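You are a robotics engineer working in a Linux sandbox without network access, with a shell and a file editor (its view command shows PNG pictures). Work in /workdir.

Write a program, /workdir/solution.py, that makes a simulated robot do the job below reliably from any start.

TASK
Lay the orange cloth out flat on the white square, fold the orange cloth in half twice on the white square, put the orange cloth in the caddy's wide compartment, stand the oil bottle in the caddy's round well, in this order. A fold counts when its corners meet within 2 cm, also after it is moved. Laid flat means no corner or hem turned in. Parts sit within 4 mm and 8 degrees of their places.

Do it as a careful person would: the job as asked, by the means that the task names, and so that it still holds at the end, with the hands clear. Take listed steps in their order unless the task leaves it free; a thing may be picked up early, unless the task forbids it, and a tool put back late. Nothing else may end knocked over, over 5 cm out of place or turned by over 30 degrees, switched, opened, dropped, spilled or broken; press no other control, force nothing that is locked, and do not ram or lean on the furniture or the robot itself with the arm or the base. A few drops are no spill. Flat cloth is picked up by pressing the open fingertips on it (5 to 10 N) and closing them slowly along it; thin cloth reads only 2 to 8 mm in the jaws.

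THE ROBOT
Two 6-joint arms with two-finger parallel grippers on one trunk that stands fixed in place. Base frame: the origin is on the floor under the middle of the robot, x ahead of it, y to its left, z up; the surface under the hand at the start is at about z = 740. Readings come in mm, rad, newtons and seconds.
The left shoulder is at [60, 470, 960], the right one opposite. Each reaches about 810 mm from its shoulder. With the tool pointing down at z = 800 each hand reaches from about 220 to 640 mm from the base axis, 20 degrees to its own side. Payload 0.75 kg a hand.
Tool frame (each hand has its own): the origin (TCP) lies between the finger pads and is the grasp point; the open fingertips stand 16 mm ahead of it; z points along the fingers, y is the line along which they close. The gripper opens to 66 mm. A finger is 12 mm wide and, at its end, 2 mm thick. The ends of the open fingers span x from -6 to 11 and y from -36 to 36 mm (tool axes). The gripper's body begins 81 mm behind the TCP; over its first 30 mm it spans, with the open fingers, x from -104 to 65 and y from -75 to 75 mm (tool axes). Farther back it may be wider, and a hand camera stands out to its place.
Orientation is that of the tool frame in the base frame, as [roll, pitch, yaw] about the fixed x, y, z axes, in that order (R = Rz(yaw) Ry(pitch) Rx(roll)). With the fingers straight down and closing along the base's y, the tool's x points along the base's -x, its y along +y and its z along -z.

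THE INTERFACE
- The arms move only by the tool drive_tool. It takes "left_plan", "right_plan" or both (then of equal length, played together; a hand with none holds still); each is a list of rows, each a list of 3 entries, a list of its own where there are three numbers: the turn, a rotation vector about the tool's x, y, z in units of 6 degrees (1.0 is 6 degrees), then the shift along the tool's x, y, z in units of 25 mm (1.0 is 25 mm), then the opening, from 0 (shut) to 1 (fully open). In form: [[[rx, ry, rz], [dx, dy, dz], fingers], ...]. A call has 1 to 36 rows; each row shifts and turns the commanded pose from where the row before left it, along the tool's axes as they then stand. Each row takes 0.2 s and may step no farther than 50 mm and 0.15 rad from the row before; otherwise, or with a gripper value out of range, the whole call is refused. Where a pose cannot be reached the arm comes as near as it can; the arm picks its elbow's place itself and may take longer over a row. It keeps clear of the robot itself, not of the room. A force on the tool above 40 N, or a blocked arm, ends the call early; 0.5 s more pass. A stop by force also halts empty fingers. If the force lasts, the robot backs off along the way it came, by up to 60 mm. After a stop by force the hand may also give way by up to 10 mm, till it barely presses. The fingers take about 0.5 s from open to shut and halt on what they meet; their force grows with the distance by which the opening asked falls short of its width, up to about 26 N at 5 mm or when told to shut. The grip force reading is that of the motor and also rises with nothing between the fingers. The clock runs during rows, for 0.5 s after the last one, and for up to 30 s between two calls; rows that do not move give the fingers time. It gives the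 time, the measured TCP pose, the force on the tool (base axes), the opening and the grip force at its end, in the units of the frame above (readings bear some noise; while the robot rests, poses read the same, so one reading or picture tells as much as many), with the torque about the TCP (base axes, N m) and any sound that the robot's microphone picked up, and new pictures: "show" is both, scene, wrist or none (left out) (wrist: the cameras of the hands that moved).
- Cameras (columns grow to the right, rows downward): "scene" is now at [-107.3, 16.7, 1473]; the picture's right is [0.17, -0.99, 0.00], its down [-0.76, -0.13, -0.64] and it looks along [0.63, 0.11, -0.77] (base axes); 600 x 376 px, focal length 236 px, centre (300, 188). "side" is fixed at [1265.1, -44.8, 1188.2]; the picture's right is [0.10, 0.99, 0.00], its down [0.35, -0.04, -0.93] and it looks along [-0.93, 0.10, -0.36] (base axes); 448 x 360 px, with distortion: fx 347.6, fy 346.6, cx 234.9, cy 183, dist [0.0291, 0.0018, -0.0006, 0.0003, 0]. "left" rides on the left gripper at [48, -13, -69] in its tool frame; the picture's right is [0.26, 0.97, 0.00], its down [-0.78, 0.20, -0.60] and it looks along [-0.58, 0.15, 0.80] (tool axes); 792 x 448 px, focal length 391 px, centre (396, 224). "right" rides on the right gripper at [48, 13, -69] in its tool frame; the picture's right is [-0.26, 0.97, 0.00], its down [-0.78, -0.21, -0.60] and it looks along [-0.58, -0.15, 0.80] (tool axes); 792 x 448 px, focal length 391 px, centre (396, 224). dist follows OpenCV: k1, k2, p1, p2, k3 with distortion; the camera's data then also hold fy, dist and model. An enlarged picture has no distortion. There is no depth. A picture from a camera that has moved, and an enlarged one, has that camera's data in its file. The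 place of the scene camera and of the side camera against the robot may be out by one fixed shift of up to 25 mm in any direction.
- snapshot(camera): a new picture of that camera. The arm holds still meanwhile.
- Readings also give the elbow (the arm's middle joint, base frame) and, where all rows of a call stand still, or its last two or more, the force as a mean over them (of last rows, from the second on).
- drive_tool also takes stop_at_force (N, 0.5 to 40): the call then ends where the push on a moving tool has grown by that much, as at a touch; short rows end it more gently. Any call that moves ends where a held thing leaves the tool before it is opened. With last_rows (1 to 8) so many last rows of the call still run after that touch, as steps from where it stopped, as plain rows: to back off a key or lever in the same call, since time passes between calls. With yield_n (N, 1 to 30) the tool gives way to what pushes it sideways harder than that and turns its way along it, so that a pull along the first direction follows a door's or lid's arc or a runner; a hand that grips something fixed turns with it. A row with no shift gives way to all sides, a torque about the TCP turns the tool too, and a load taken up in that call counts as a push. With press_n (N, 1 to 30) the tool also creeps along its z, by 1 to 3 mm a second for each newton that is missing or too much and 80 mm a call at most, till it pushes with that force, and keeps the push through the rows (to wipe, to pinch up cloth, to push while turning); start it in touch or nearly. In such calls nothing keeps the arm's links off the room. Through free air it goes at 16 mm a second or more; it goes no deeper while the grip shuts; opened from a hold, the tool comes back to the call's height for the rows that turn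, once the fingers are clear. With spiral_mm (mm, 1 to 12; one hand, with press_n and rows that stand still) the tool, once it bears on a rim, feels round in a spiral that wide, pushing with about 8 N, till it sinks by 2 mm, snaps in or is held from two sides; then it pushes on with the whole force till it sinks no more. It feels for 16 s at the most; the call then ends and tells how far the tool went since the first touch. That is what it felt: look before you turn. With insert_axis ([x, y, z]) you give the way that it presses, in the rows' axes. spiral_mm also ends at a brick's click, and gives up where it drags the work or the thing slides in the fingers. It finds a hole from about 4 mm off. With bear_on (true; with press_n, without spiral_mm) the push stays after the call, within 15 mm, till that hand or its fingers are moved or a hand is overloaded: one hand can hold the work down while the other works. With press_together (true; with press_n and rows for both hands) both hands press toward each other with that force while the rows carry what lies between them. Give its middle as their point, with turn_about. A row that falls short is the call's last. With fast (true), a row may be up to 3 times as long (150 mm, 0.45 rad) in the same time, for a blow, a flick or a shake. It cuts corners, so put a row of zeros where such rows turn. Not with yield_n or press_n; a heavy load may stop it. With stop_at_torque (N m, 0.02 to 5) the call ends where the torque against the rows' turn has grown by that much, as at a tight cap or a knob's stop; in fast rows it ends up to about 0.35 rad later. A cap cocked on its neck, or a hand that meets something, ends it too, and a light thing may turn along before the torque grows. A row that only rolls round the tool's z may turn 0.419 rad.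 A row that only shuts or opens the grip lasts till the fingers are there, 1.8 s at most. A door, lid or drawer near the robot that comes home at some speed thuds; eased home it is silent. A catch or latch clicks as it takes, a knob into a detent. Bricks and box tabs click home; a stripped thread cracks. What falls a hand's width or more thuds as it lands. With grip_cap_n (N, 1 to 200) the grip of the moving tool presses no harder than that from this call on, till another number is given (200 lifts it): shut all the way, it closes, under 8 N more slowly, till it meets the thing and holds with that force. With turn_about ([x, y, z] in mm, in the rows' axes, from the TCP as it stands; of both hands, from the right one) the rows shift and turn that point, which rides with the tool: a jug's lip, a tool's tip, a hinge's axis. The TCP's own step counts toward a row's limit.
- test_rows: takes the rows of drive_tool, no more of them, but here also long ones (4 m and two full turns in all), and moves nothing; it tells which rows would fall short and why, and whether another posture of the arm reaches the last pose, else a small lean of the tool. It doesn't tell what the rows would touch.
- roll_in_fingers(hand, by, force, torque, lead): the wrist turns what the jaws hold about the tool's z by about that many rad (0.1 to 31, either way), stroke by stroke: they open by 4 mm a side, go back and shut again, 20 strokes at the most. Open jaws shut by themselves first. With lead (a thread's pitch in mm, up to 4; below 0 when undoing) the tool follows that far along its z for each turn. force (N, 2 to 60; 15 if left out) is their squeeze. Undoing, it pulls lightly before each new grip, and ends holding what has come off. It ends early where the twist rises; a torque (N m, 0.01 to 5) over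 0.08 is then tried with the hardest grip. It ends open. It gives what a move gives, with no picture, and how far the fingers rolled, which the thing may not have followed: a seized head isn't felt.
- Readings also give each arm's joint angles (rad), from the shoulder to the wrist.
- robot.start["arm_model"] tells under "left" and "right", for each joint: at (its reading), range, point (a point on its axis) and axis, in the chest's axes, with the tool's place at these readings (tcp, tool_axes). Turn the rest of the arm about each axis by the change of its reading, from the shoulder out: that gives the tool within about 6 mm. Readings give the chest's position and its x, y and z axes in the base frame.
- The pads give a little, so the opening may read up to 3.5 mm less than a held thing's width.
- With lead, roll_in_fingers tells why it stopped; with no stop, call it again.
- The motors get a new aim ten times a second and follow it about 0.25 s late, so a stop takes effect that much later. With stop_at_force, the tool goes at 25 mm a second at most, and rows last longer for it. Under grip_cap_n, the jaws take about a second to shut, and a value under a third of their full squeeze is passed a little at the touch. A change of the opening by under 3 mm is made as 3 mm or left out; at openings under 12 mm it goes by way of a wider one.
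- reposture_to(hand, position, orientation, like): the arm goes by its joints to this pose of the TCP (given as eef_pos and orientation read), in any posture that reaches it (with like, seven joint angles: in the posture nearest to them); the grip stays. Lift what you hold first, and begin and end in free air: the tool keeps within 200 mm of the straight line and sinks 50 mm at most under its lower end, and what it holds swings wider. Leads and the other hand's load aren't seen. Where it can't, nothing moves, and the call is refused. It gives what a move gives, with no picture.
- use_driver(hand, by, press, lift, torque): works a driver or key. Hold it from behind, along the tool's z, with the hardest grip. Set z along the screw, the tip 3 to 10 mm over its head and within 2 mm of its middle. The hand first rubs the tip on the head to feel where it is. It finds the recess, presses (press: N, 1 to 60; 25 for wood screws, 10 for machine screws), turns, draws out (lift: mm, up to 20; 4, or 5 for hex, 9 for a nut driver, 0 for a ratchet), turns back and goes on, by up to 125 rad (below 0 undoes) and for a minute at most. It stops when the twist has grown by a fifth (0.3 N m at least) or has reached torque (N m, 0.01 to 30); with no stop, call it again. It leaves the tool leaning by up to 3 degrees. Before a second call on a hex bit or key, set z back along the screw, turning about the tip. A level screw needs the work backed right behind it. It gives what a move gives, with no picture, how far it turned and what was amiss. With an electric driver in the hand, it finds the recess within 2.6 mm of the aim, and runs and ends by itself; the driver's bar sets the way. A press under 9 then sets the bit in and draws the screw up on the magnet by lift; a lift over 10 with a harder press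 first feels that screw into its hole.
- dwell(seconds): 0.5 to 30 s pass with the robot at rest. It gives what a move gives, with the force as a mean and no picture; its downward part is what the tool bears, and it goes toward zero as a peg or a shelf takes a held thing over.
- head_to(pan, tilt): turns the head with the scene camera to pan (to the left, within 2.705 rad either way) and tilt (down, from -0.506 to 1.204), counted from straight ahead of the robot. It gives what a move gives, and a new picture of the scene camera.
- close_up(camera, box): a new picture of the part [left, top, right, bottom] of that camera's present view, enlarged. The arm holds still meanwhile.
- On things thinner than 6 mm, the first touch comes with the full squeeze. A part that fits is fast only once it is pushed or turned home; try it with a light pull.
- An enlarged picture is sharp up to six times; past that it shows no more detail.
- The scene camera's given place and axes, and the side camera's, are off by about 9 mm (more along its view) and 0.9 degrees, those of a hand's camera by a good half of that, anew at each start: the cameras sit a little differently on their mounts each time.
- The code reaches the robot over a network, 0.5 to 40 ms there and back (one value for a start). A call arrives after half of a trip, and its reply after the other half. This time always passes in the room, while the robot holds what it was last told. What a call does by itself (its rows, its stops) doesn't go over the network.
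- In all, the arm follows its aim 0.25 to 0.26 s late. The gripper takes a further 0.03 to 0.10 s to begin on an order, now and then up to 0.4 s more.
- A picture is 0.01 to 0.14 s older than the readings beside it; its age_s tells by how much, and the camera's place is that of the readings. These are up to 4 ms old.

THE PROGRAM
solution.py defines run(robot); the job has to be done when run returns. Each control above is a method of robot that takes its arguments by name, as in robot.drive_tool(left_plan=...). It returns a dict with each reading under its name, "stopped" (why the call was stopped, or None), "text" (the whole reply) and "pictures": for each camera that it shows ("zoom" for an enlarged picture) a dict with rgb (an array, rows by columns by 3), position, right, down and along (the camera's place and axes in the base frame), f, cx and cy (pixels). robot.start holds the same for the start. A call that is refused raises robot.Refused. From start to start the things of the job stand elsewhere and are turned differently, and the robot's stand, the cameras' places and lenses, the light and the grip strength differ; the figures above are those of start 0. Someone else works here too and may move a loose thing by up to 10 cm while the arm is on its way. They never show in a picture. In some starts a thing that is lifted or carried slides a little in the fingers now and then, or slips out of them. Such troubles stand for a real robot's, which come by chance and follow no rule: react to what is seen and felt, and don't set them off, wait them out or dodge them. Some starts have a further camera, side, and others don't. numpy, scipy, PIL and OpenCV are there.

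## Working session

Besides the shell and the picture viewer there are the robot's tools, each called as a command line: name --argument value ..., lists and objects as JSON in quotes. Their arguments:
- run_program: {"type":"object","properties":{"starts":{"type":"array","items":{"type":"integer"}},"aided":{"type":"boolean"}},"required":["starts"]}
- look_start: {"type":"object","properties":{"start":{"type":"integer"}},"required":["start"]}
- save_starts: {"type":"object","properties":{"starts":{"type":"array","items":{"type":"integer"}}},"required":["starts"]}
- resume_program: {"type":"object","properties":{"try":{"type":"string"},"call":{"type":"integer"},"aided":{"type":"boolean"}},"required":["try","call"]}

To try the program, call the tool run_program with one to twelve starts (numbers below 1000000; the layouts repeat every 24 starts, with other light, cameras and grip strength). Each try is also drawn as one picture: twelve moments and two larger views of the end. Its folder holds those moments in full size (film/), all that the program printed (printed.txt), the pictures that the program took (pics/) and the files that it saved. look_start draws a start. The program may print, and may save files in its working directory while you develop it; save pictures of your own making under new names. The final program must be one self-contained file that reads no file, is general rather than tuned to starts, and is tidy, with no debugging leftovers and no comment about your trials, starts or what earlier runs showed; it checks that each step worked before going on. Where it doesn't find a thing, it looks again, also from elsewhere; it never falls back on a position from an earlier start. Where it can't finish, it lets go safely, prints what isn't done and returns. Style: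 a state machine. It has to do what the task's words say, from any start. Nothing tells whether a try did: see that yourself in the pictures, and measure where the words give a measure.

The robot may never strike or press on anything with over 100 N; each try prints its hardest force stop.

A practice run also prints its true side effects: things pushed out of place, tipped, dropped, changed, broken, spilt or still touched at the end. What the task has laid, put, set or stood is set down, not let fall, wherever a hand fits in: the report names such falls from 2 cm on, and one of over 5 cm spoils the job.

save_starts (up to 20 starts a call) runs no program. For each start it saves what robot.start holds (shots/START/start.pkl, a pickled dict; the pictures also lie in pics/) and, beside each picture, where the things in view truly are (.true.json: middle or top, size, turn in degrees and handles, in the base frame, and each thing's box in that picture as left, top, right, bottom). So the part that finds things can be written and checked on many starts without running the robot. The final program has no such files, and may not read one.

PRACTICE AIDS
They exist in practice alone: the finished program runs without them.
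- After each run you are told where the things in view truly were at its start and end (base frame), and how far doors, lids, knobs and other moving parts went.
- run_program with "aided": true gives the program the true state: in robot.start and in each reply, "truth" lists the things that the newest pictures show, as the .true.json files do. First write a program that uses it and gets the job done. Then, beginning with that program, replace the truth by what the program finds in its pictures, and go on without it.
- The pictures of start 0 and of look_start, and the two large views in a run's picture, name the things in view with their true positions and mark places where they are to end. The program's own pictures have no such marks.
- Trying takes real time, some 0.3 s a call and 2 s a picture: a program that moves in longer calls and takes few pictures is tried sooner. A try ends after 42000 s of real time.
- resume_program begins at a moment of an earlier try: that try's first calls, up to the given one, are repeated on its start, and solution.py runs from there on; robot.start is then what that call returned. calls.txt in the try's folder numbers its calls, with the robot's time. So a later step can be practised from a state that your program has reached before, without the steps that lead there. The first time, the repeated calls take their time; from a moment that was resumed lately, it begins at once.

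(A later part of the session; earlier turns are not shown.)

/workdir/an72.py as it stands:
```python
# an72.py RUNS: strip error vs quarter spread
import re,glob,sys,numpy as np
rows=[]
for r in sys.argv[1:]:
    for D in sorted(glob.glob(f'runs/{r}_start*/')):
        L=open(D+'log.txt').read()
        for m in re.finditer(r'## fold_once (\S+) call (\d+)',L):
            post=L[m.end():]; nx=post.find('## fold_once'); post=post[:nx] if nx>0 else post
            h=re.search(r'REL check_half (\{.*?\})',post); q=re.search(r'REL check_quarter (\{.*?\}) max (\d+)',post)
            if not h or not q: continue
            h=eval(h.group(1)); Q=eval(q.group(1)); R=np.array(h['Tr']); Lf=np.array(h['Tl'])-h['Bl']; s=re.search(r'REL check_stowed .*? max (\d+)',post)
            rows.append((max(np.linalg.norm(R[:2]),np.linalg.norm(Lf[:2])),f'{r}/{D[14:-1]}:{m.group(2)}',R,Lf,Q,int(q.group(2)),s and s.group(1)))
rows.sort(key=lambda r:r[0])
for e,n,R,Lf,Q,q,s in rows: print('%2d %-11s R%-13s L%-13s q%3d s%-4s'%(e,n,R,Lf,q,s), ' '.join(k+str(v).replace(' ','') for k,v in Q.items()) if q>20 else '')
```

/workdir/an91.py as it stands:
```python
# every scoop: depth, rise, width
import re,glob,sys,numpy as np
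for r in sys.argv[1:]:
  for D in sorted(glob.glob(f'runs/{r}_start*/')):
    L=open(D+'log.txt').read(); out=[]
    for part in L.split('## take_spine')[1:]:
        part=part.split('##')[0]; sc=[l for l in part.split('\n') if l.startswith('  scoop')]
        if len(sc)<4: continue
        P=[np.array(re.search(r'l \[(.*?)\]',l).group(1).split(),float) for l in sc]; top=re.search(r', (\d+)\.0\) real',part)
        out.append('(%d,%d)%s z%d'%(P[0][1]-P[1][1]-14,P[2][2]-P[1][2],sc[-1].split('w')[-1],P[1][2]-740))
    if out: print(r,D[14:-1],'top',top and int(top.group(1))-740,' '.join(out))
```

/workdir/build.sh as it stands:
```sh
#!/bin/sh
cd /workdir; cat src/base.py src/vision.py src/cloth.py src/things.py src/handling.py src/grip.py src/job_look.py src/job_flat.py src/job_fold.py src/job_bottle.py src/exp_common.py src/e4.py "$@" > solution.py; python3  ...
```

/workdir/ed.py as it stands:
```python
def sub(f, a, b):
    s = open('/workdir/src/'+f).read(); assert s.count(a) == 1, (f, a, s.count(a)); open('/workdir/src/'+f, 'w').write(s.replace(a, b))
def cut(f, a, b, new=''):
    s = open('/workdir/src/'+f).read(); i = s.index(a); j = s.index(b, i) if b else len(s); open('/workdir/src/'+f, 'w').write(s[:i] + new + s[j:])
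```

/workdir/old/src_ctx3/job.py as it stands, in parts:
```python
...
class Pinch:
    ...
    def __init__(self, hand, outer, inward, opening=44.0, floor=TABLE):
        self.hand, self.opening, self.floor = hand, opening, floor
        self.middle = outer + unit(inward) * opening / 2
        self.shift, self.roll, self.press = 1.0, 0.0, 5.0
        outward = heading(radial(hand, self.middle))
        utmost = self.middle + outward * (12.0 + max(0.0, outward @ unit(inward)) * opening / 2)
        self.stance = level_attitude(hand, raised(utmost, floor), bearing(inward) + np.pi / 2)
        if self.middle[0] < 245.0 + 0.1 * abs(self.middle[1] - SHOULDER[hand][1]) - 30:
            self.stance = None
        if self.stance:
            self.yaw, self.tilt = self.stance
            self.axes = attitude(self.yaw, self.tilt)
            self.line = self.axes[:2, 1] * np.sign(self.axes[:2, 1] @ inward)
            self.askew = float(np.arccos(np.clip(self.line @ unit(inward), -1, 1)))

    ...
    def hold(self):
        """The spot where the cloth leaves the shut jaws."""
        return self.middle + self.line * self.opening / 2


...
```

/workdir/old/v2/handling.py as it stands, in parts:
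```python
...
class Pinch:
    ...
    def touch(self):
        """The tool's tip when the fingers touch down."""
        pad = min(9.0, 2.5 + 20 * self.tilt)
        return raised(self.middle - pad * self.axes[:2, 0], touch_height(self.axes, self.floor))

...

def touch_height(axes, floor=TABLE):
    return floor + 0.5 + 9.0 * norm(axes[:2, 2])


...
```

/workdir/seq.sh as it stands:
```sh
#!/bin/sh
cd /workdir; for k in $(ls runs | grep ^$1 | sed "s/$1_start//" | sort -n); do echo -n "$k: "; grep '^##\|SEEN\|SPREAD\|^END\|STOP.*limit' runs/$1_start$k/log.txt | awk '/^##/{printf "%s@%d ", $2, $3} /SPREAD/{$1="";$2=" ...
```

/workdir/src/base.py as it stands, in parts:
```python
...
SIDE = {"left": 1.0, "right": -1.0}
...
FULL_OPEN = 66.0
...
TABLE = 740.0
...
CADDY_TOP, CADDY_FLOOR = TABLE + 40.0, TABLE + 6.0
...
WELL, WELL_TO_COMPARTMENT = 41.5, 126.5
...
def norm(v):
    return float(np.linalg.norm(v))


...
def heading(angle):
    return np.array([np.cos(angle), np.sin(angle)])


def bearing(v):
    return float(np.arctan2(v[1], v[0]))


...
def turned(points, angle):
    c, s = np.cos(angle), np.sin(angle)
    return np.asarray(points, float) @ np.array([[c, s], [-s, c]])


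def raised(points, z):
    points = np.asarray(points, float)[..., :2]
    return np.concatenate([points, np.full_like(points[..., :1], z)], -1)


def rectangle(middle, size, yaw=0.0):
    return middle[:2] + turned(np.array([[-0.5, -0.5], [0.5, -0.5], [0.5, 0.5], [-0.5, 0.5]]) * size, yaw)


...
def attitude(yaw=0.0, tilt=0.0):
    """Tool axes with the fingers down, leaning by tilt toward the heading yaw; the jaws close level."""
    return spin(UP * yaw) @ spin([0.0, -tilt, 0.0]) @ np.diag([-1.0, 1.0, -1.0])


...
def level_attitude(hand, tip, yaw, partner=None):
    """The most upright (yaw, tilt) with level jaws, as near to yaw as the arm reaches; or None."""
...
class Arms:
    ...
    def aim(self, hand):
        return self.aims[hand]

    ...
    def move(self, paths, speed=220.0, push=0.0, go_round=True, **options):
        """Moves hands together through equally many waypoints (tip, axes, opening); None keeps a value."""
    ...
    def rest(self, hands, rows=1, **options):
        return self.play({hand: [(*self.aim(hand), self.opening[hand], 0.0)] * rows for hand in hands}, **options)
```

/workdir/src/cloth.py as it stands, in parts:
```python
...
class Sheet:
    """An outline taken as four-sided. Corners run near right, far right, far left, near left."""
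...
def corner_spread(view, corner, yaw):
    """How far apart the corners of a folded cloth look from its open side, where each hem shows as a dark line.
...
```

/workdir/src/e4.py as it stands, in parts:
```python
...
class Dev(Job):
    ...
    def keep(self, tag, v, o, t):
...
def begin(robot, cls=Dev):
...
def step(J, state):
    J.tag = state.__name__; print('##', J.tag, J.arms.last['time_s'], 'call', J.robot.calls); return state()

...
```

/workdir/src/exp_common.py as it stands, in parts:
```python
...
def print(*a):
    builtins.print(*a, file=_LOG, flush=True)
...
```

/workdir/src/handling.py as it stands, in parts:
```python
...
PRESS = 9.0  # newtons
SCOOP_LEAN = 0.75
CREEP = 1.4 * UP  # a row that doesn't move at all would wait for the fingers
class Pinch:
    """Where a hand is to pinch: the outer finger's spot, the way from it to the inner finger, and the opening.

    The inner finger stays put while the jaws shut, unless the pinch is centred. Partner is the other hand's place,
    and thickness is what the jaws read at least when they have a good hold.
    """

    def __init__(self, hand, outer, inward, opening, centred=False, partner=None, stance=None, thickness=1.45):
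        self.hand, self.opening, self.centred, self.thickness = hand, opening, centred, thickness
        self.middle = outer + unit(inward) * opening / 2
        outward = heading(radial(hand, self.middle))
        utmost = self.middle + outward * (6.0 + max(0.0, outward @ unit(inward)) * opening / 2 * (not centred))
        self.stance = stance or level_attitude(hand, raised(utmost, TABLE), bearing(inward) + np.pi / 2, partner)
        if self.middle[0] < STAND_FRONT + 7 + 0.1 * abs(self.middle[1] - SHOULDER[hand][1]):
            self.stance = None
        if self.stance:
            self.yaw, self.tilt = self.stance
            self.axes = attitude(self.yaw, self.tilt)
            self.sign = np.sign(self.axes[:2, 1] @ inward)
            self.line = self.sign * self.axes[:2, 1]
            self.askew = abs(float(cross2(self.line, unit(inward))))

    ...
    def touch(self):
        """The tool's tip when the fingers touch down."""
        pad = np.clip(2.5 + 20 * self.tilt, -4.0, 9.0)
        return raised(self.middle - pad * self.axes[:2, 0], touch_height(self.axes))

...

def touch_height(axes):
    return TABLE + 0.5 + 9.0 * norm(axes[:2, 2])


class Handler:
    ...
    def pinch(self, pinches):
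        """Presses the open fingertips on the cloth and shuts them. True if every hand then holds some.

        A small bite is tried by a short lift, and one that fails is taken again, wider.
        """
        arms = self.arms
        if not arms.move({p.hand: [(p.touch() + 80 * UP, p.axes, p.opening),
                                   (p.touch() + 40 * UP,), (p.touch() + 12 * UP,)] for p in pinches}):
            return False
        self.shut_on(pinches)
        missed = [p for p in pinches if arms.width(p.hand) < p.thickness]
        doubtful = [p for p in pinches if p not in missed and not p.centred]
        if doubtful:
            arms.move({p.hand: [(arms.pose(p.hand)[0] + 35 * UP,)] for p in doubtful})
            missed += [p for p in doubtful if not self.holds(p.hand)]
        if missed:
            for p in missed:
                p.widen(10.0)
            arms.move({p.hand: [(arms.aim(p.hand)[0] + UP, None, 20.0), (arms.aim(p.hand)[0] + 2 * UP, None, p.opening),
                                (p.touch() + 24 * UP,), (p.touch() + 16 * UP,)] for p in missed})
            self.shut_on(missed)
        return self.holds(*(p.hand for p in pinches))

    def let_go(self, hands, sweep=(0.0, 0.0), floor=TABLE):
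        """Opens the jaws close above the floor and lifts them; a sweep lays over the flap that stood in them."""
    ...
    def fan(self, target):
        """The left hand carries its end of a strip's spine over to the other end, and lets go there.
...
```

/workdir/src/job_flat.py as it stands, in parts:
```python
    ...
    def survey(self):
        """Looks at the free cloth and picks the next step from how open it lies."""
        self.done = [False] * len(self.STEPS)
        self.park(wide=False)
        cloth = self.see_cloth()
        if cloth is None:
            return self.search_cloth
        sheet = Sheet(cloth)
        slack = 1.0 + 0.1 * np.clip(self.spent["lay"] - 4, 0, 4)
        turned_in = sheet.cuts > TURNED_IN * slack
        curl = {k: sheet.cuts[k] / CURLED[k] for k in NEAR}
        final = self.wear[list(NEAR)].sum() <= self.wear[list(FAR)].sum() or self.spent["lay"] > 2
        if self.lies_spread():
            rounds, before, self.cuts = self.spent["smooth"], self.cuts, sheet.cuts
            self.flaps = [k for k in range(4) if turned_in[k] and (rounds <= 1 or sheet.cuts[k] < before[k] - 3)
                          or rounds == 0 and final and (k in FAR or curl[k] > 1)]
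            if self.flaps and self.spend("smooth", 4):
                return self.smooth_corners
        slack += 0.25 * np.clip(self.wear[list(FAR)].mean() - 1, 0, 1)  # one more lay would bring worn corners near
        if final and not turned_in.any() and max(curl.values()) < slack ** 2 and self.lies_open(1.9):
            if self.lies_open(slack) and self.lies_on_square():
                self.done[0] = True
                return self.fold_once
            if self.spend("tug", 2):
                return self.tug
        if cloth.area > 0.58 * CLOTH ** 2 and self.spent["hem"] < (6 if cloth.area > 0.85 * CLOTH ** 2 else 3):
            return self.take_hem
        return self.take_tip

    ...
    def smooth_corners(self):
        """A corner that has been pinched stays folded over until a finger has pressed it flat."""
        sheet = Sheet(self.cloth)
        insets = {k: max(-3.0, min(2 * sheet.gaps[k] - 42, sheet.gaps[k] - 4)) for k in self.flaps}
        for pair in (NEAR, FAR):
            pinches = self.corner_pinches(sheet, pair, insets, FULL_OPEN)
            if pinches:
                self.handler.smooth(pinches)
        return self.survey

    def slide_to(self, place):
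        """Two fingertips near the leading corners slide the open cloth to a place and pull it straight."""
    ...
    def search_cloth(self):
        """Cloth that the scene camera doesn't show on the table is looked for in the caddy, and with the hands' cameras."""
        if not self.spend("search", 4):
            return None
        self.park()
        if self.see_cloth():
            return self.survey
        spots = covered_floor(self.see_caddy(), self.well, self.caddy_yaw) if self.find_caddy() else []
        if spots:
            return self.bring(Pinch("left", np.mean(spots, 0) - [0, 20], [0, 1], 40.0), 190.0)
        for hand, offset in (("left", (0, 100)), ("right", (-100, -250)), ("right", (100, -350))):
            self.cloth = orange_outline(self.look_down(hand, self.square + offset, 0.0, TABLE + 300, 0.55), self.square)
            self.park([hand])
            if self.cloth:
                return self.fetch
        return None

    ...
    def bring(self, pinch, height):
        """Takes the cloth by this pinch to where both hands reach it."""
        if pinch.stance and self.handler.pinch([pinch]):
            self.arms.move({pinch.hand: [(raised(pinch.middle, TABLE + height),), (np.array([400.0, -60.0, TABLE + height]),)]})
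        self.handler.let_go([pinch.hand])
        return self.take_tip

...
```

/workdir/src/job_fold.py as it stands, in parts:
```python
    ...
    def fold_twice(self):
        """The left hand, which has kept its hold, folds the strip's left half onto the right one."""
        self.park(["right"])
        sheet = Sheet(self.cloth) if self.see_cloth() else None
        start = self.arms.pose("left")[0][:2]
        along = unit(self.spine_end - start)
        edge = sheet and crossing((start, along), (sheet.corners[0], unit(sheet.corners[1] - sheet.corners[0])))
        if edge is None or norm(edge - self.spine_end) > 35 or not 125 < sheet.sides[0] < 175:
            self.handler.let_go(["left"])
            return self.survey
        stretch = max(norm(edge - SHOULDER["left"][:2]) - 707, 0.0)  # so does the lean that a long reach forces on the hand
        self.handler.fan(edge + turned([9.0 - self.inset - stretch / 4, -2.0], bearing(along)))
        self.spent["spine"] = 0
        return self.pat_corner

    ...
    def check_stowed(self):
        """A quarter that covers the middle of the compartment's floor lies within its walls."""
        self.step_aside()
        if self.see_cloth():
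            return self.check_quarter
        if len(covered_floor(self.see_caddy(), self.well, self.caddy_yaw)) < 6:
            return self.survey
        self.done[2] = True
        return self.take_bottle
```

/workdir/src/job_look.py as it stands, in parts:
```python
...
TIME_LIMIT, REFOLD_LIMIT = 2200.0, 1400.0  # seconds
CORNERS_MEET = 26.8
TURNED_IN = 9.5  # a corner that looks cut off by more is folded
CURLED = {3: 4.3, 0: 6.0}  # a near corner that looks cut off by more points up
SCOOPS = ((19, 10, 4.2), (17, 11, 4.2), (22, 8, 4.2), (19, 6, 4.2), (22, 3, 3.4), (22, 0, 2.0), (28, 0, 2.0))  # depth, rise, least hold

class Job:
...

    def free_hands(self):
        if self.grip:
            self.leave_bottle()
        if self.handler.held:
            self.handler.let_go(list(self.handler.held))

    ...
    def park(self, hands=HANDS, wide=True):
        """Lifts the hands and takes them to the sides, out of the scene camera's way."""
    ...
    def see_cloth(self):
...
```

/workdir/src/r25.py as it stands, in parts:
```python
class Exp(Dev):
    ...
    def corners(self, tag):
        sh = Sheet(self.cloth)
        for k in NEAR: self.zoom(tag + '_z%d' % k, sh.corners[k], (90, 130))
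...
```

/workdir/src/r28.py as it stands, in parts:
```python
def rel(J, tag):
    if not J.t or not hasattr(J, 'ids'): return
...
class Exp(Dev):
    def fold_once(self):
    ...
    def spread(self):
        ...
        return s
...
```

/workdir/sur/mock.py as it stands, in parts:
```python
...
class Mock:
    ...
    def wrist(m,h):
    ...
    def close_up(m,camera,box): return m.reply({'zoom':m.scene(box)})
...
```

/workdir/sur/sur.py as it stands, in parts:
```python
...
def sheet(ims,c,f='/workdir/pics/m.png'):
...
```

View /workdir/pics/m.png

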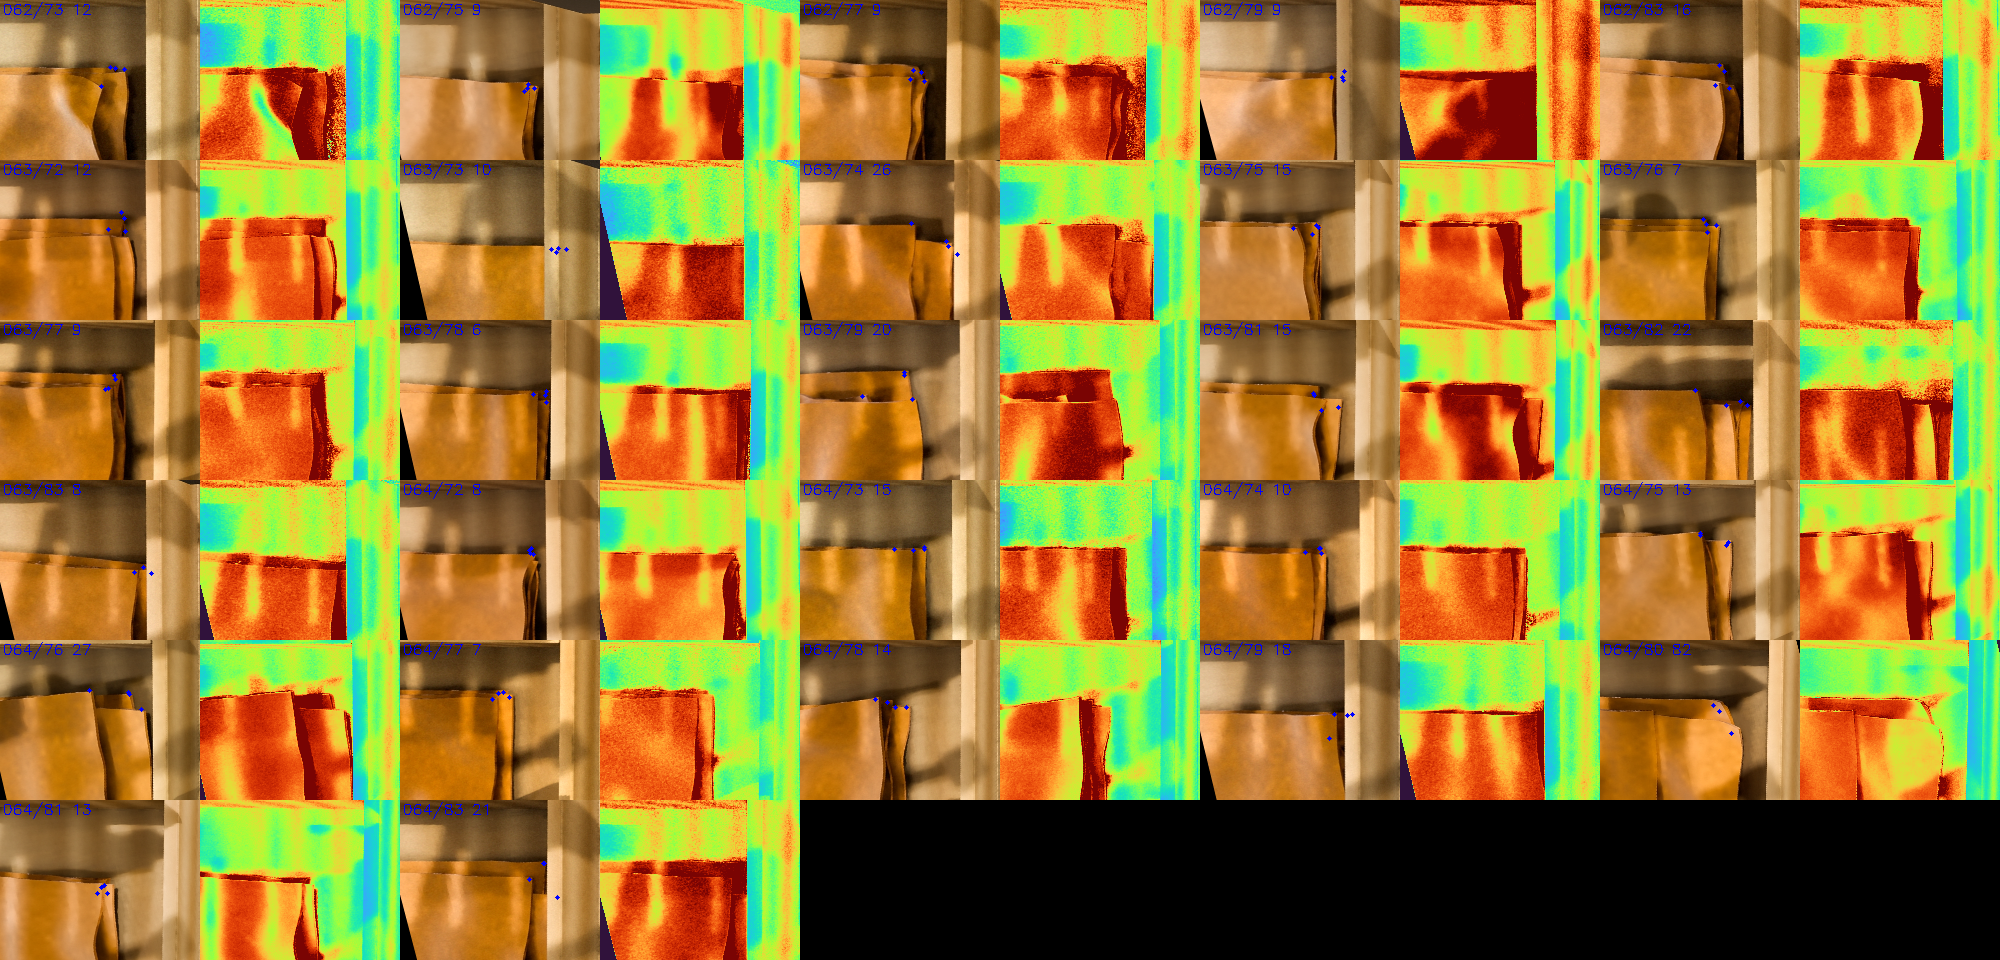

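```bash
cd /workdir && mkdir -p old/v16 && cp src/{base,vision,cloth,things,handling,grip,job_look,job_flat,job_fold,job_bottle,main}.py old/v16/ && python3 - <<'E'
from ed import *
sub('job_fold.py','''        self.handler.fan(edge + turned([9.0 - self.inset - stretch / 4, -2.0], bearing(along)))
''','''        flare = np.clip((sheet.corners[1] - sheet.corners[0]) @ along, -4.5, 5.5)  # the free corners are the ones to meet
        allowance = np.array([3.4, 1.7] if norm(self.spine_end - start) > 282 else [8.9, -0.8])  # for a long or a short strip
        self.handler.fan(edge + turned(allowance + [1.2 * flare - self.inset - stretch / 4, -flare], bearing(along)))
''')
sub('job_look.py','''SCOOPS = ((19, 10, 4.2), (17, 11, 4.2), (22, 8, 4.2), (19, 6, 4.2), (22, 3, 3.4), (22, 0, 2.0), (28, 0, 2.0))  # depth, rise, least hold''',
'''SCOOPS = ((14, 12, 3.3), (16, 12, 3.3), (12, 12, 3.3), (18, 12, 3.3), (15, 10, 2.8),
          (20, 10, 2.8), (22, 4, 2.0), (28, 0, 2.0))  # depth, rise and thinnest hold''')
sub('handling.py','''partner=None, stance=None, thickness=1.45):
        self.hand, self.opening, self.centred, self.thickness = hand, opening, centred, thickness''','''partner=None, floor=TABLE):
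        self.hand, self.opening, self.centred, self.floor = hand, opening, centred, floor''')
sub('handling.py','''Partner is the other hand's place,
    and thickness is what the jaws read at least when they have a good hold.
''','''Partner is the other hand's place.
''')
sub('handling.py','self.stance = stance or level_attitude(hand, raised(utmost, TABLE)','self.stance = level_attitude(hand, raised(utmost, floor)')
sub('handling.py','touch_height(self.axes))','touch_height(self.axes, self.floor))')
sub('handling.py','''def touch_height(axes):
    return TABLE + 0.5''','''def touch_height(axes, floor=TABLE):
    return floor + 0.5''')
sub('handling.py','< p.thickness]','< GOOD_HOLD]')
sub('handling.py','SCOOP_LEAN = 0.75','GOOD_HOLD = 1.45  # what the jaws read at least with a pleat in them\nSCOOP_LEAN = 0.75')
sub('job_flat.py','''            self.arms.move({pinch.hand: [(raised(pinch.middle, TABLE + height),), (np.array([400.0, -60.0, TABLE + height]),)]})
        self.handler.let_go([pinch.hand])''','''            way = [0.0, -SIDE[pinch.hand]]
            self.arms.move({pinch.hand: [(raised(pinch.middle, TABLE + height),), (raised([400.0, 0.0], TABLE + height),),
                                         (raised([370.0, 0.0] + 120 * np.array(way), TABLE + 20),)]}, speed=160)
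            self.handler.let_go([pinch.hand])
        else:
            self.handler.let_go([pinch.hand], floor=pinch.floor)''')
sub('job_flat.py','''            return self.bring(Pinch("left", np.mean(spots, 0) - [0, 20], [0, 1], 40.0), 190.0)''','''            return self.bring(Pinch("left", np.mean(spots, 0) - [0, 20], [0, 1], 40.0, floor=CADDY_FLOOR + 2), 230.0)''')
sub('job_fold.py','''        self.done = [False] * len(self.STEPS)
        self.spent["lay"] = self.spent["short"] = 0
        if self.see_cloth() is None:''','''        self.begin_anew()
        if self.see_cloth() is None:''')
sub('job_fold.py','''        self.done[2] = True
        return self.take_bottle
''','''        self.done[2] = True
        return self.take_bottle

    def stowed_corner(self):
        return self.well + turned(STOWED_CORNER - [WELL_TO_COMPARTMENT, 0], self.caddy_yaw)

    def take_out(self):
        """A fold that has come apart in the caddy is taken out by a pleat of its top corner, to be made anew."""
        self.begin_anew()
        inward = heading(self.caddy_yaw + 0.75 * np.pi)
        return self.bring(Pinch("left", self.stowed_corner() + 30 * inward, inward, 33.0, floor=CADDY_FLOOR + 2), 230.0)
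''')
sub('job_look.py','''    def free_hands(self):''','''    def begin_anew(self):
        self.done = [False] * len(self.STEPS)
        self.spent["lay"] = self.spent["short"] = 0

    def free_hands(self):''')
sub('job_look.py','CORNERS_MEET = 26.8\n','CORNERS_MEET = 26.8\nSTOWED_CORNER = np.array([72.0, -66.0])  # where the corners come to lie, from the compartment\'s middle\n')
E
grep -n "stance=\|thickness" src/job_*.py src/handling.py src/grip.py src/e4.py
cat > src/r45.py <<'E'
class Exp5(Exp):
    def peek(self, hand, tag, place, back, h, yaw=0.0):
        A = self.arms; tip = raised(place - [0, back], TABLE + h); now = A.aim(hand)[0]
        A.move({hand: [(raised(tip, TABLE + 190), attitude(np.pi / 2), FULL_OPEN)] * int(norm(now - tip) > 120) + [(tip, attitude(np.pi / 2))]}); A.rest([hand], show='wrist')
        v = self.eyes.close_up(hand, self.eyes.wrist(hand), raised(rectangle(place + [-7, 14], (90, 100)), TABLE + 8)); self.keep(tag, v, None, self.t); return v
    def look_beside(self, place):
        self.peek('right', 'corner_w1', place, -4, 60)
        v = self.peek('right', 'corner_w0', place, 55, 25); print('   SEEN', corner_spread(v, place, Sheet(self.cloth).yaw)); self.park(['right']); return v
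    def check_quarter(self):
        s = Dev.check_quarter(self)
        return self.take_spine if s == self.check_corners and self.spent['spine'] else s
    def check_stowed(self):
        s = super().check_stowed()
        if self.done[2] and self.t:
            K = self.stowed_corner()
            self.peek('left', 'caddy_w1', K, -2, 68); self.peek('left', 'caddy_w2', K, 22, 62)
            self.spent['stowed'] += 1
            return self.take_out if self.spent['stowed'] == 1 and self.arms.last['time_s'] < 300 else None
        return s
def run(robot):
    J = begin(robot, Exp5); A = J.arms; state = J.survey if getattr(robot, "flat", False) else J.take_tip
    while state and (A.last['time_s'] < 470 or J.done[0]):
        state = step(J, state)
    print('END', state, A.last['time_s'], J.done)
E
./build.sh src/r28.py src/r45.py && (timeout 250 python3 sur/mock.py 3 flat; grep '^##\|END' sur/out3/log.txt | cut -d' ' -f2 | tr '\n' ' ' | cut -c1-900)
```

```text
done 3 486.89999999998525 225
find_square survey smooth_corners survey fold_once fold_twice pat_corner check_quarter check_corners take_spine check_quarter take_spine check_quarter take_spine check_quarter take_spine check_quarter take_spine check_quarter take_spine check_quarter take_spine check_quarter take_spine check_quarter take_spine shake_out take_tail drop_anchor take_tip take_tail drop_anchor take_tip take_tail take_apex lay_toward survey take_hem take_tip take_tail drop_anchor take_tip take_tail take_apex drop_anchor take_tip take_tail take_apex lay_toward survey take_tip take_tail drop_anchor take_tip take_tail drop_anchor take_tip take_tail drop_anchor take_tip take_tail drop_anchor take_tip <bound 
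```

```bash
cd /workdir && python3 - <<'E'
from ed import *
sub('job_fold.py','''            return self.survey
        return self.check_corners
''','''            return self.survey
        return self.take_spine if self.done[1] else self.check_corners
''')
sub('job_flat.py','''            way = [0.0, -SIDE[pinch.hand]]
''','')
sub('job_flat.py','raised([370.0, 0.0] + 120 * np.array(way), TABLE + 20)','raised([370.0, -120.0 * SIDE[pinch.hand]], TABLE + 20)')
E
./build.sh src/r28.py src/r45.py
```

```text
(no output)
```

run_program --starts '[60,61,62,63,64,65,66,67,68,69,70,71]' --aided true

```text
start 60: the program ran to its end; ended at 483 s after 304 calls; force stops 0; side effects: none; picture: runs/065_start60/film.png
truly, at the start (base frame, mm): orange cloth middle [587.0, -316.0, 760.0], its own corners [[632.0, -327.0, 741.0], [594.0, -217.0, 741.0], [642.0, -306.0, 763.0], [489.0, -402.0, 741.0]], 22% lying open; white square top [600.0, 10.0, 740.0], turned -90.0 degrees; caddy's wide compartment top [575.0, 340.0, 746.0], turned -90.0 degrees; brown oil bottle middle [567.0, 529.0, 797.0], turned -84.0 degrees
truly, at the end (base frame, mm): orange cloth middle [566.0, 6.0, 742.0], its own corners [[408.0, -137.0, 747.0], [701.0, -158.0, 745.0], [723.0, 143.0, 752.0], [432.0, 172.0, 741.0]], 99% lying open; white square top [600.0, 10.0, 740.0], turned -90.0 degrees; caddy's wide compartment top [575.0, 340.0, 746.0], turned -90.0 degrees; brown oil bottle middle [567.0, 529.0, 797.0], turned -84.0 degrees; wooden care caddy middle [600.0, 340.0, 760.0], turned -90.0 degrees

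start 61: the program ran to its end; ended at 517 s after 327 calls; force stops 0; side effects: none; picture: runs/065_start61/film.png
truly, at the start (base frame, mm): orange cloth middle [493.0, -355.0, 760.0], its own corners [[526.0, -351.0, 741.0], [468.0, -251.0, 741.0], [531.0, -281.0, 757.0], [457.0, -427.0, 773.0]], 24% lying open; white square top [550.0, 10.0, 740.0], turned -90.0 degrees; caddy's wide compartment top [525.0, 340.0, 746.0], turned -90.0 degrees; brown oil bottle middle [532.0, 502.0, 797.0], turned -74.0 degrees
truly, at the end (base frame, mm): orange cloth middle [513.0, 331.0, 750.0], its own corners [[581.0, 256.0, 748.0], [582.0, 259.0, 747.0], [582.0, 252.0, 761.0], [573.0, 264.0, 750.0]], 25% lying open; white square top [550.0, 10.0, 740.0], turned -90.0 degrees; caddy's wide compartment top [525.0, 340.0, 746.0], turned -90.0 degrees; brown oil bottle middle [532.0, 502.0, 797.0], turned -74.0 degrees; wooden care caddy middle [550.0, 340.0, 760.0], turned -90.0 degrees

start 62: the program ran to its end; ended at 343 s after 218 calls; force stops 0; side effects: none; picture: runs/065_start62/film.png
truly, at the start (base frame, mm): orange cloth middle [504.0, -298.0, 760.0], its own corners [[549.0, -288.0, 741.0], [474.0, -231.0, 741.0], [510.0, -263.0, 827.0], [447.0, -435.0, 742.0]], 25% lying open; white square top [500.0, 10.0, 740.0], turned -90.0 degrees; caddy's wide compartment top [475.0, 340.0, 746.0], turned -90.0 degrees; brown oil bottle middle [491.0, 498.0, 797.0], turned -75.0 degrees; wooden care caddy middle [500.0, 340.0, 760.0], turned -90.0 degrees
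truly, at the end (base frame, mm): orange cloth middle [472.0, 336.0, 749.0], its own corners [[539.0, 261.0, 747.0], [539.0, 259.0, 751.0], [537.0, 255.0, 752.0], [537.0, 257.0, 754.0]], 27% lying open; white square top [500.0, 10.0, 740.0], turned -90.0 degrees; caddy's wide compartment top [475.0, 340.0, 746.0], turned -90.0 degrees; brown oil bottle middle [491.0, 498.0, 797.0], turned -75.0 degrees; wooden care caddy middle [500.0, 340.0, 760.0], turned -90.0 degrees

start 63: the program ran to its end; ended at 547 s after 349 calls; force stops 0; side effects: none; picture: runs/065_start63/film.png
truly, at the start (base frame, mm): orange cloth middle [441.0, -340.0, 759.0], its own corners [[483.0, -342.0, 741.0], [428.0, -242.0, 741.0], [504.0, -328.0, 779.0], [363.0, -446.0, 741.0]], 21% lying open; white square top [400.0, 10.0, 740.0], turned -90.0 degrees; caddy's wide compartment top [375.0, 340.0, 746.0], turned -90.0 degrees; brown oil bottle middle [386.0, 507.0, 797.0], turned -117.0 degrees; wooden care caddy middle [400.0, 340.0, 760.0], turned -90.0 degrees
truly, at the end (base frame, mm): orange cloth middle [373.0, 350.0, 750.0], its own corners [[448.0, 277.0, 755.0], [452.0, 282.0, 748.0], [449.0, 283.0, 747.0], [450.0, 282.0, 755.0]], 26% lying open; white square top [400.0, 10.0, 740.0], turned -90.0 degrees; caddy's wide compartment top [375.0, 340.0, 746.0], turned -90.0 degrees; brown oil bottle middle [386.0, 507.0, 797.0], turned -117.0 degrees; wooden care caddy middle [400.0, 340.0, 760.0], turned -90.0 degrees

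start 64: the program ran to its end; ended at 475 s after 304 calls; force stops 0; side effects: ck cloth is still touched; picture: runs/065_start64/film.png
truly, at the start (base frame, mm): orange cloth middle [589.0, -334.0, 760.0], its own corners [[631.0, -364.0, 741.0], [603.0, -247.0, 741.0], [615.0, -323.0, 783.0], [540.0, -448.0, 741.0]], 23% lying open; white square top [550.0, 60.0, 740.0], turned -90.0 degrees; caddy's wide compartment top [525.0, 390.0, 746.0], turned -90.0 degrees; brown oil bottle middle [527.0, 564.0, 797.0], turned -109.0 degrees; wooden care caddy middle [550.0, 390.0, 760.0], turned -90.0 degrees
truly, at the end (base frame, mm): orange cloth middle [408.0, -179.0, 749.0], its own corners [[457.0, -190.0, 741.0], [455.0, -367.0, 741.0], [407.0, -186.0, 743.0], [333.0, 12.0, 748.0]], 65% lying open; white square top [550.0, 60.0, 740.0], turned -90.0 degrees; caddy's wide compartment top [525.0, 390.0, 746.0], turned -90.0 degrees; brown oil bottle middle [527.0, 564.0, 797.0], turned -109.0 degrees

start 65: the program ran to its end; ended at 465 s after 299 calls; force stops 0; side effects: none; picture: runs/065_start65/film.png
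truly, at the start (base frame, mm): orange cloth middle [538.0, -324.0, 764.0], its own corners [[587.0, -335.0, 741.0], [550.0, -237.0, 742.0], [578.0, -316.0, 785.0], [541.0, -432.0, 741.0]], 20% lying open; white square top [500.0, 10.0, 740.0], turned -90.0 degrees; caddy's wide compartment top [475.0, 340.0, 746.0], turned -90.0 degrees; brown oil bottle middle [453.0, 524.0, 797.0], turned -104.0 degrees; wooden care caddy middle [500.0, 340.0, 760.0], turned -90.0 degrees
truly, at the end (base frame, mm): orange cloth middle [469.0, 353.0, 750.0], its own corners [[545.0, 288.0, 747.0], [549.0, 292.0, 758.0], [547.0, 282.0, 750.0], [548.0, 289.0, 752.0]], 26% lying open; white square top [500.0, 10.0, 740.0], turned -90.0 degrees; caddy's wide compartment top [475.0, 340.0, 746.0], turned -90.0 degrees; brown oil bottle middle [453.0, 524.0, 797.0], turned -104.0 degrees; wooden care caddy middle [500.0, 340.0, 760.0], turned -90.0 degrees; cutlery insert leaflet middle [731.0, 70.0, 558.0], turned -90.0 degrees

start 66: the program ran to its end; ended at 539 s after 345 calls; force stops 0; side effects: none; picture: runs/065_start66/film.png
truly, at the start (base frame, mm): orange cloth middle [565.0, -333.0, 758.0], its own corners [[610.0, -333.0, 741.0], [553.0, -245.0, 741.0], [634.0, -325.0, 766.0], [493.0, -448.0, 741.0]], 23% lying open; white square top [600.0, 10.0, 740.0], turned -90.0 degrees; caddy's wide compartment top [575.0, 340.0, 746.0], turned -90.0 degrees; brown oil bottle middle [567.0, 513.0, 797.0], turned -103.0 degrees
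truly, at the end (base frame, mm): orange cloth middle [565.0, 341.0, 750.0], its own corners [[630.0, 267.0, 769.0], [622.0, 284.0, 748.0], [638.0, 267.0, 756.0], [629.0, 268.0, 764.0]], 26% lying open; white square top [600.0, 10.0, 740.0], turned -90.0 degrees; caddy's wide compartment top [575.0, 340.0, 746.0], turned -90.0 degrees; brown oil bottle middle [567.0, 513.0, 797.0], turned -103.0 degrees; wooden care caddy middle [600.0, 340.0, 760.0], turned -90.0 degrees

start 67: the program ran to its end; ended at 399 s after 257 calls; force stops 0; side effects: none; picture: runs/065_start67/film.png
truly, at the start (base frame, mm): orange cloth middle [531.0, -297.0, 762.0], its own corners [[578.0, -291.0, 741.0], [515.0, -211.0, 741.0], [569.0, -253.0, 747.0], [507.0, -415.0, 741.0]], 23% lying open; white square top [500.0, 10.0, 740.0], turned -90.0 degrees; caddy's wide compartment top [475.0, 340.0, 746.0], turned -90.0 degrees; brown oil bottle middle [505.0, 516.0, 797.0], turned -98.0 degrees
truly, at the end (base frame, mm): orange cloth middle [470.0, 342.0, 749.0], its own corners [[538.0, 266.0, 747.0], [536.0, 266.0, 749.0], [536.0, 265.0, 752.0], [537.0, 265.0, 754.0]], 26% lying open; white square top [500.0, 10.0, 740.0], turned -90.0 degrees; caddy's wide compartment top [475.0, 340.0, 746.0], turned -90.0 degrees; brown oil bottle middle [505.0, 516.0, 797.0], turned -98.0 degrees; wooden care caddy middle [500.0, 340.0, 760.0], turned -90.0 degrees; cutlery insert leaflet middle [731.0, 70.0, 558.0], turned -90.0 degrees

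start 68: the program ran to its end; ended at 450 s after 287 calls; force stops 0; side effects: none; picture: runs/065_start68/film.png
truly, at the start (base frame, mm): orange cloth middle [537.0, -344.0, 764.0], its own corners [[583.0, -349.0, 741.0], [553.0, -247.0, 741.0], [600.0, -309.0, 781.0], [504.0, -446.0, 741.0]], 20% lying open; white square top [550.0, 60.0, 740.0], turned -90.0 degrees; caddy's wide compartment top [525.0, 390.0, 746.0], turned -90.0 degrees; brown oil bottle middle [501.0, 539.0, 797.0], turned -88.0 degrees
truly, at the end (base frame, mm): orange cloth middle [524.0, 384.0, 750.0], its own corners [[594.0, 308.0, 760.0], [590.0, 308.0, 765.0], [595.0, 312.0, 747.0], [593.0, 319.0, 760.0]], 27% lying open; white square top [550.0, 60.0, 740.0], turned -90.0 degrees; caddy's wide compartment top [525.0, 390.0, 746.0], turned -90.0 degrees; brown oil bottle middle [501.0, 539.0, 797.0], turned -88.0 degrees; wooden care caddy middle [550.0, 390.0, 760.0], turned -90.0 degrees

start 69: the program ran to its end; ended at 418 s after 279 calls; force stops 0; side effects: none; picture: runs/065_start69/film.png
truly, at the start (base frame, mm): orange cloth middle [429.0, -349.0, 761.0], its own corners [[471.0, -359.0, 741.0], [425.0, -254.0, 741.0], [488.0, -318.0, 756.0], [384.0, -457.0, 743.0]], 19% lying open; white square top [400.0, 10.0, 740.0], turned -90.0 degrees; caddy's wide compartment top [375.0, 340.0, 746.0], turned -90.0 degrees; brown oil bottle middle [368.0, 504.0, 797.0], turned -94.0 degrees; wooden care caddy middle [400.0, 340.0, 760.0], turned -90.0 degrees
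truly, at the end (base frame, mm): orange cloth middle [366.0, 341.0, 751.0], its own corners [[441.0, 268.0, 755.0], [437.0, 267.0, 755.0], [433.0, 269.0, 770.0], [438.0, 274.0, 747.0]], 25% lying open; white square top [400.0, 10.0, 740.0], turned -90.0 degrees; caddy's wide compartment top [375.0, 340.0, 746.0], turned -90.0 degrees; brown oil bottle middle [368.0, 504.0, 797.0], turned -94.0 degrees; wooden care caddy middle [400.0, 340.0, 760.0], turned -90.0 degrees

start 70: the program ran to its end; ended at 484 s after 308 calls; force stops 0; side effects: none; picture: runs/065_start70/film.png
truly, at the start (base frame, mm): orange cloth middle [500.0, -410.0, 763.0], its own corners [[546.0, -429.0, 741.0], [493.0, -331.0, 741.0], [545.0, -390.0, 782.0], [485.0, -514.0, 741.0]], 20% lying open; white square top [500.0, 10.0, 740.0], turned -90.0 degrees; caddy's wide compartment top [475.0, 340.0, 746.0], turned -90.0 degrees; brown oil bottle middle [510.0, 513.0, 797.0], turned -81.0 degrees; wooden care caddy middle [500.0, 340.0, 760.0], turned -90.0 degrees
truly, at the end (base frame, mm): orange cloth middle [473.0, 350.0, 750.0], its own corners [[551.0, 280.0, 752.0], [547.0, 279.0, 756.0], [550.0, 281.0, 756.0], [544.0, 281.0, 747.0]], 26% lying open; white square top [500.0, 10.0, 740.0], turned -90.0 degrees; caddy's wide compartment top [475.0, 340.0, 746.0], turned -90.0 degrees; brown oil bottle middle [510.0, 513.0, 797.0], turned -81.0 degrees; wooden care caddy middle [500.0, 340.0, 760.0], turned -90.0 degrees

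start 71: the program ran to its end; ended at 471 s after 301 calls; force stops 0; side effects: none; picture: runs/065_start71/film.png
truly, at the start (base frame, mm): orange cloth middle [555.0, -325.0, 757.0], its own corners [[602.0, -327.0, 741.0], [532.0, -243.0, 741.0], [492.0, -267.0, 744.0], [532.0, -482.0, 741.0]], 27% lying open; white square top [600.0, 10.0, 740.0], turned -90.0 degrees; caddy's wide compartment top [575.0, 340.0, 746.0], turned -90.0 degrees; brown oil bottle middle [586.0, 497.0, 797.0], turned -94.0 degrees
truly, at the end (base frame, mm): orange cloth middle [556.0, 7.0, 742.0], its own corners [[687.0, -162.0, 741.0], [397.0, -135.0, 744.0], [422.0, 178.0, 742.0], [687.0, 125.0, 751.0]], 99% lying open; white square top [600.0, 10.0, 740.0], turned -90.0 degrees; caddy's wide compartment top [575.0, 340.0, 746.0], turned -90.0 degrees; brown oil bottle middle [586.0, 497.0, 797.0], turned -94.0 degrees; wooden care caddy middle [600.0, 340.0, 760.0], turned -90.0 degrees
```

```bash
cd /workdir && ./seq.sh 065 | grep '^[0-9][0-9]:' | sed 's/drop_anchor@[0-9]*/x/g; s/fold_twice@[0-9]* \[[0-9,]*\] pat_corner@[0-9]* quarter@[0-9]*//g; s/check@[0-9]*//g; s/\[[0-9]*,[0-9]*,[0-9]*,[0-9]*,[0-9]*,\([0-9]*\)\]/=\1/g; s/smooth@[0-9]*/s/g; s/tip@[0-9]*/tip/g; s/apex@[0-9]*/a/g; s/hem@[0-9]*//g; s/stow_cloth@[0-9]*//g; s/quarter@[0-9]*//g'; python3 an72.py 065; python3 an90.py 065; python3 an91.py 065
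```

```text
60: tip t a TOW  TOW tip t x tip t a TOW s s  AWAY s s  AWAY s tug@307 fold_once@317  =32  SEEN34 shake_out@371 t a TOW s  AWAY s END
61: tip t x tip t x tip t a TOW  AWAY s s  AWAY s fold_once@214  =18  SEEN15 spine@268  stowed@287 =18 =18 out@295 tip t x tip t a TOW  AWAY s fold_once@435  =19  SEEN24 spine@489  stowed@508 =18 =18 END
62: tip t a TOW  AWAY s fold_once@109  =19  SEEN32 shake_out@163 t a TOW  AWAY s fold_once@263  =7  SEEN8 spine@316  stowed@335 =8 =8 END
63: tip t x tip t a TOW s s  AWAY s tug@160 fold_once@169  =11  SEEN15 spine@222  =10 spine@238  stowed@257 =8 =8 out@264 tip t a TOW s s  AWAY s s  AWAY s tug@455 fold_once@465  =13  SEEN12 spine@520  stowed@539 =10 =10 END
64: tip t a TOW  TOW s tug@126  AWAY s fold_once@167  =18  SEEN18 spine@221  stowed@240 =13 =13 out@248 tip tip t x tip t a TOW  AWAY s tug@395 fold_once@404  =21  SEEN29 shake_out@458 END
65: tip tip t x tip t a TOW  TOW s fold_once@158  =20  SEEN13 spine@212  stowed@231 =18 =18 out@239 tip search_cloth@258 tip t x tip t a TOW  AWAY s fold_once@384  =17  SEEN25 spine@438  stowed@457 =12 =12 END
66: tip t x tip t a TOW s s s  TOW s tug@175 tug@186  AWAY s s  AWAY s s  AWAY s s  AWAY s s  TOW s tug@446 fold_once@457  =26  SEEN26 spine@511  stowed@530 =28 =28 END
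67: tip t a TOW  AWAY s fold_once@107  =11  SEEN19 spine@160  stowed@179 =9 =9 out@187 tip t a TOW s  AWAY s fold_once@304  =6  SEEN9 spine@357  =6 spine@372  stowed@391 =7 =7 END
68: tip tip t x tip t a TOW s  AWAY s fold_once@171  =27  SEEN30 shake_out@225 t x tip t x tip t a TOW  AWAY s fold_once@368  =12  SEEN18 spine@422  stowed@441 =19 =19 END
69: tip tip t x tip t x tip t x tip t a TOW tip t a TOW  AWAY s tug@271  AWAY s tug@319 s fold_once@337  =22  SEEN5 spine@391  stowed@410 =24 =24 END
70: tip t a TOW  TOW s tug@115 fold_once@124  =12  SEEN16 spine@178  stowed@197 =11 =11 out@206 tip t x tip t x tip t a TOW  AWAY s  AWAY s fold_once@403  =10  SEEN10 spine@457  stowed@475 =10 =10 END
71: tip tip t a TOW  AWAY s tug@126 fold_once@135  =7  SEEN15 spine@189  stowed@207 =5 =5 out@216 tip t a TOW s s  TOW s s s  AWAY s s  AWAY END
 2 065/62:73   R[ 2  2 10]    L[ 1 -2  1]    q 19 sNone 
 3 065/63:114  R[3 2 1]       L[3 0 2]       q 11 s8    
 4 065/67:73   R[-2  0  2]    L[ 1 -4  9]    q 11 s9    
 4 065/71:95   R[ 0 -3  2]    L[ 3 -3  1]    q  7 s5    
 5 065/64:110  R[ 4  3 -1]    L[0 3 2]       q 18 s13   
 5 065/67:194  R[-2 -2  1]    L[ 3 -4  2]    q  6 s7    
 7 065/70:85   R[ 4  6 12]    L[ 4 -2  0]    q 12 s11   
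 7 065/61:274  R[7 3 4]       L[-2 -7 17]    q 19 s18   
 7 065/68:234  R[-3  7 16]    L[ 6 -5 11]    q 12 s19   
 8 065/62:165  R[-5  3 16]    L[ 8 -3  0]    q  7 s8    
 8 065/65:103  R[-3  0 13]    L[-5 -7 12]    q 20 s18   
10 065/68:110  R[8 6 1]       L[ 2 -2  2]    q 27 sNone Tr[7,5,1] Tl[19,6,5] Bl[25,10,6]
10 065/70:255  R[10  0 19]    L[ 1 -4  2]    q 10 s10   
11 065/64:261  R[8 8 8]       L[8 5 6]       q 21 sNone Tr[9,6,6] Tl[1,-13,0] Bl[6,6,7]
12 065/63:296  R[3 0 0]       L[12 -1 -3]    q 13 s10   
15 065/65:246  R[ 7 14 10]    L[ 2  6 11]    q 17 s12   
15 065/60:202  R[3 9 9]       L[ 9 13 -3]    q 32 sNone Tr[1,8,8] Tl[-8,-8,7] Bl[-4,24,6]
17 065/61:141  R[ 2 -3  1]    L[ -6 -16  19] q 18 s18   
20 065/69:226  R[ 1 -4 16]    L[-15 -14  20] q 22 s24   Tr[1,-5,8] Tl[-3,-5,8] Bl[-5,-6,21]
21 065/66:292  R[ 16 -15   6] L[ 2 -4  0]    q 26 s28   Tr[16,-16,6] Tl[5,-18,10] Bl[13,-16,16]
065/68 n1 top16 depth 17 rise 10 w 3.5>3.5 d0  -6 lift [6 6 6 6] end [ 8 -1 -7] x [-3  0 -6]
065/62 n1 top16 depth 16 rise  9 w 3.8>3.4 d0  -4 lift [9 9 8 9] end [ 1 -1 -3] x [ 0  0 -3]
065/71 n1 top17 depth 14 rise  7 w 8.6>8.2 d0   1 lift [7 7 7 7] end [ 0 -6 -3] x [ 2  0 -1]
065/66 n1 top18 depth 16 rise  8 w 3.5>3.5 d0  -2 lift [7 7 6 6] end [-1  2 -1] x [ 0  2 -5]
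065/67 n2 top18 depth 17 rise  9 w 5.0>4.7 d0  -4 lift [8 8 7 8] end [ 2  3 -1] x [ 0  0 -4]
065/61 n1 top19 depth 15 rise  9 w 3.4>3.4 d0  12 lift [1 1 1 1] end [0 1 1] x [ 1  3 -2]
065/65 n1 top22 depth 13 rise  7 w 4.4>4.3 d0 -13 lift [11 10 11 10] end [-3  4  1] x [ 0  0 -3]
065/69 n1 top22 depth 17 rise  9 w 3.7>3.5 d0   1 lift [5 4 5 4] end [-1 -2  1] x [2 2 0]
065/63 n1 top21 depth 15 rise  7 w 5.0>4.8 d0  -8 lift [10 11 10 10] end [1 6 3] x [ 0  1 -2]
065/70 n1 top20 depth 10 rise  7 w 4.2>4.2 d0   3 lift [12 11 11 12] end [0 0 5] x [0 0 2]
065/64 n1 top22 depth 18 rise  9 w 4.1>3.8 d0  -3 lift [10  9  9  9] end [-2  5  6] x [0 5 4]
065 61 top 19 (19,9)4.1 z16 (15,9)3.4 z15
065 62 top 16 (16,9)3.8 z16
065 63 top 21 (17,9)2.7 z17 (21,10)4.8 z17 (15,7)5.0 z16
065 64 top 22 (18,9)4.1 z15
065 65 top 22 (17,10)3.8 z17 (13,7)4.4 z16
065 66 top 18 (16,8)3.5 z17
065 67 top 18 (17,9)3.6 z17 (16,8)3.2 z16 (17,9)5.0 z16
065 68 top 16 (17,10)3.5 z17
065 69 top 22 (17,9)3.7 z17
065 70 top 20 (16,9)4.2 z16 (10,7)4.2 z16
065 71 top 17 (14,7)8.6 z17
```

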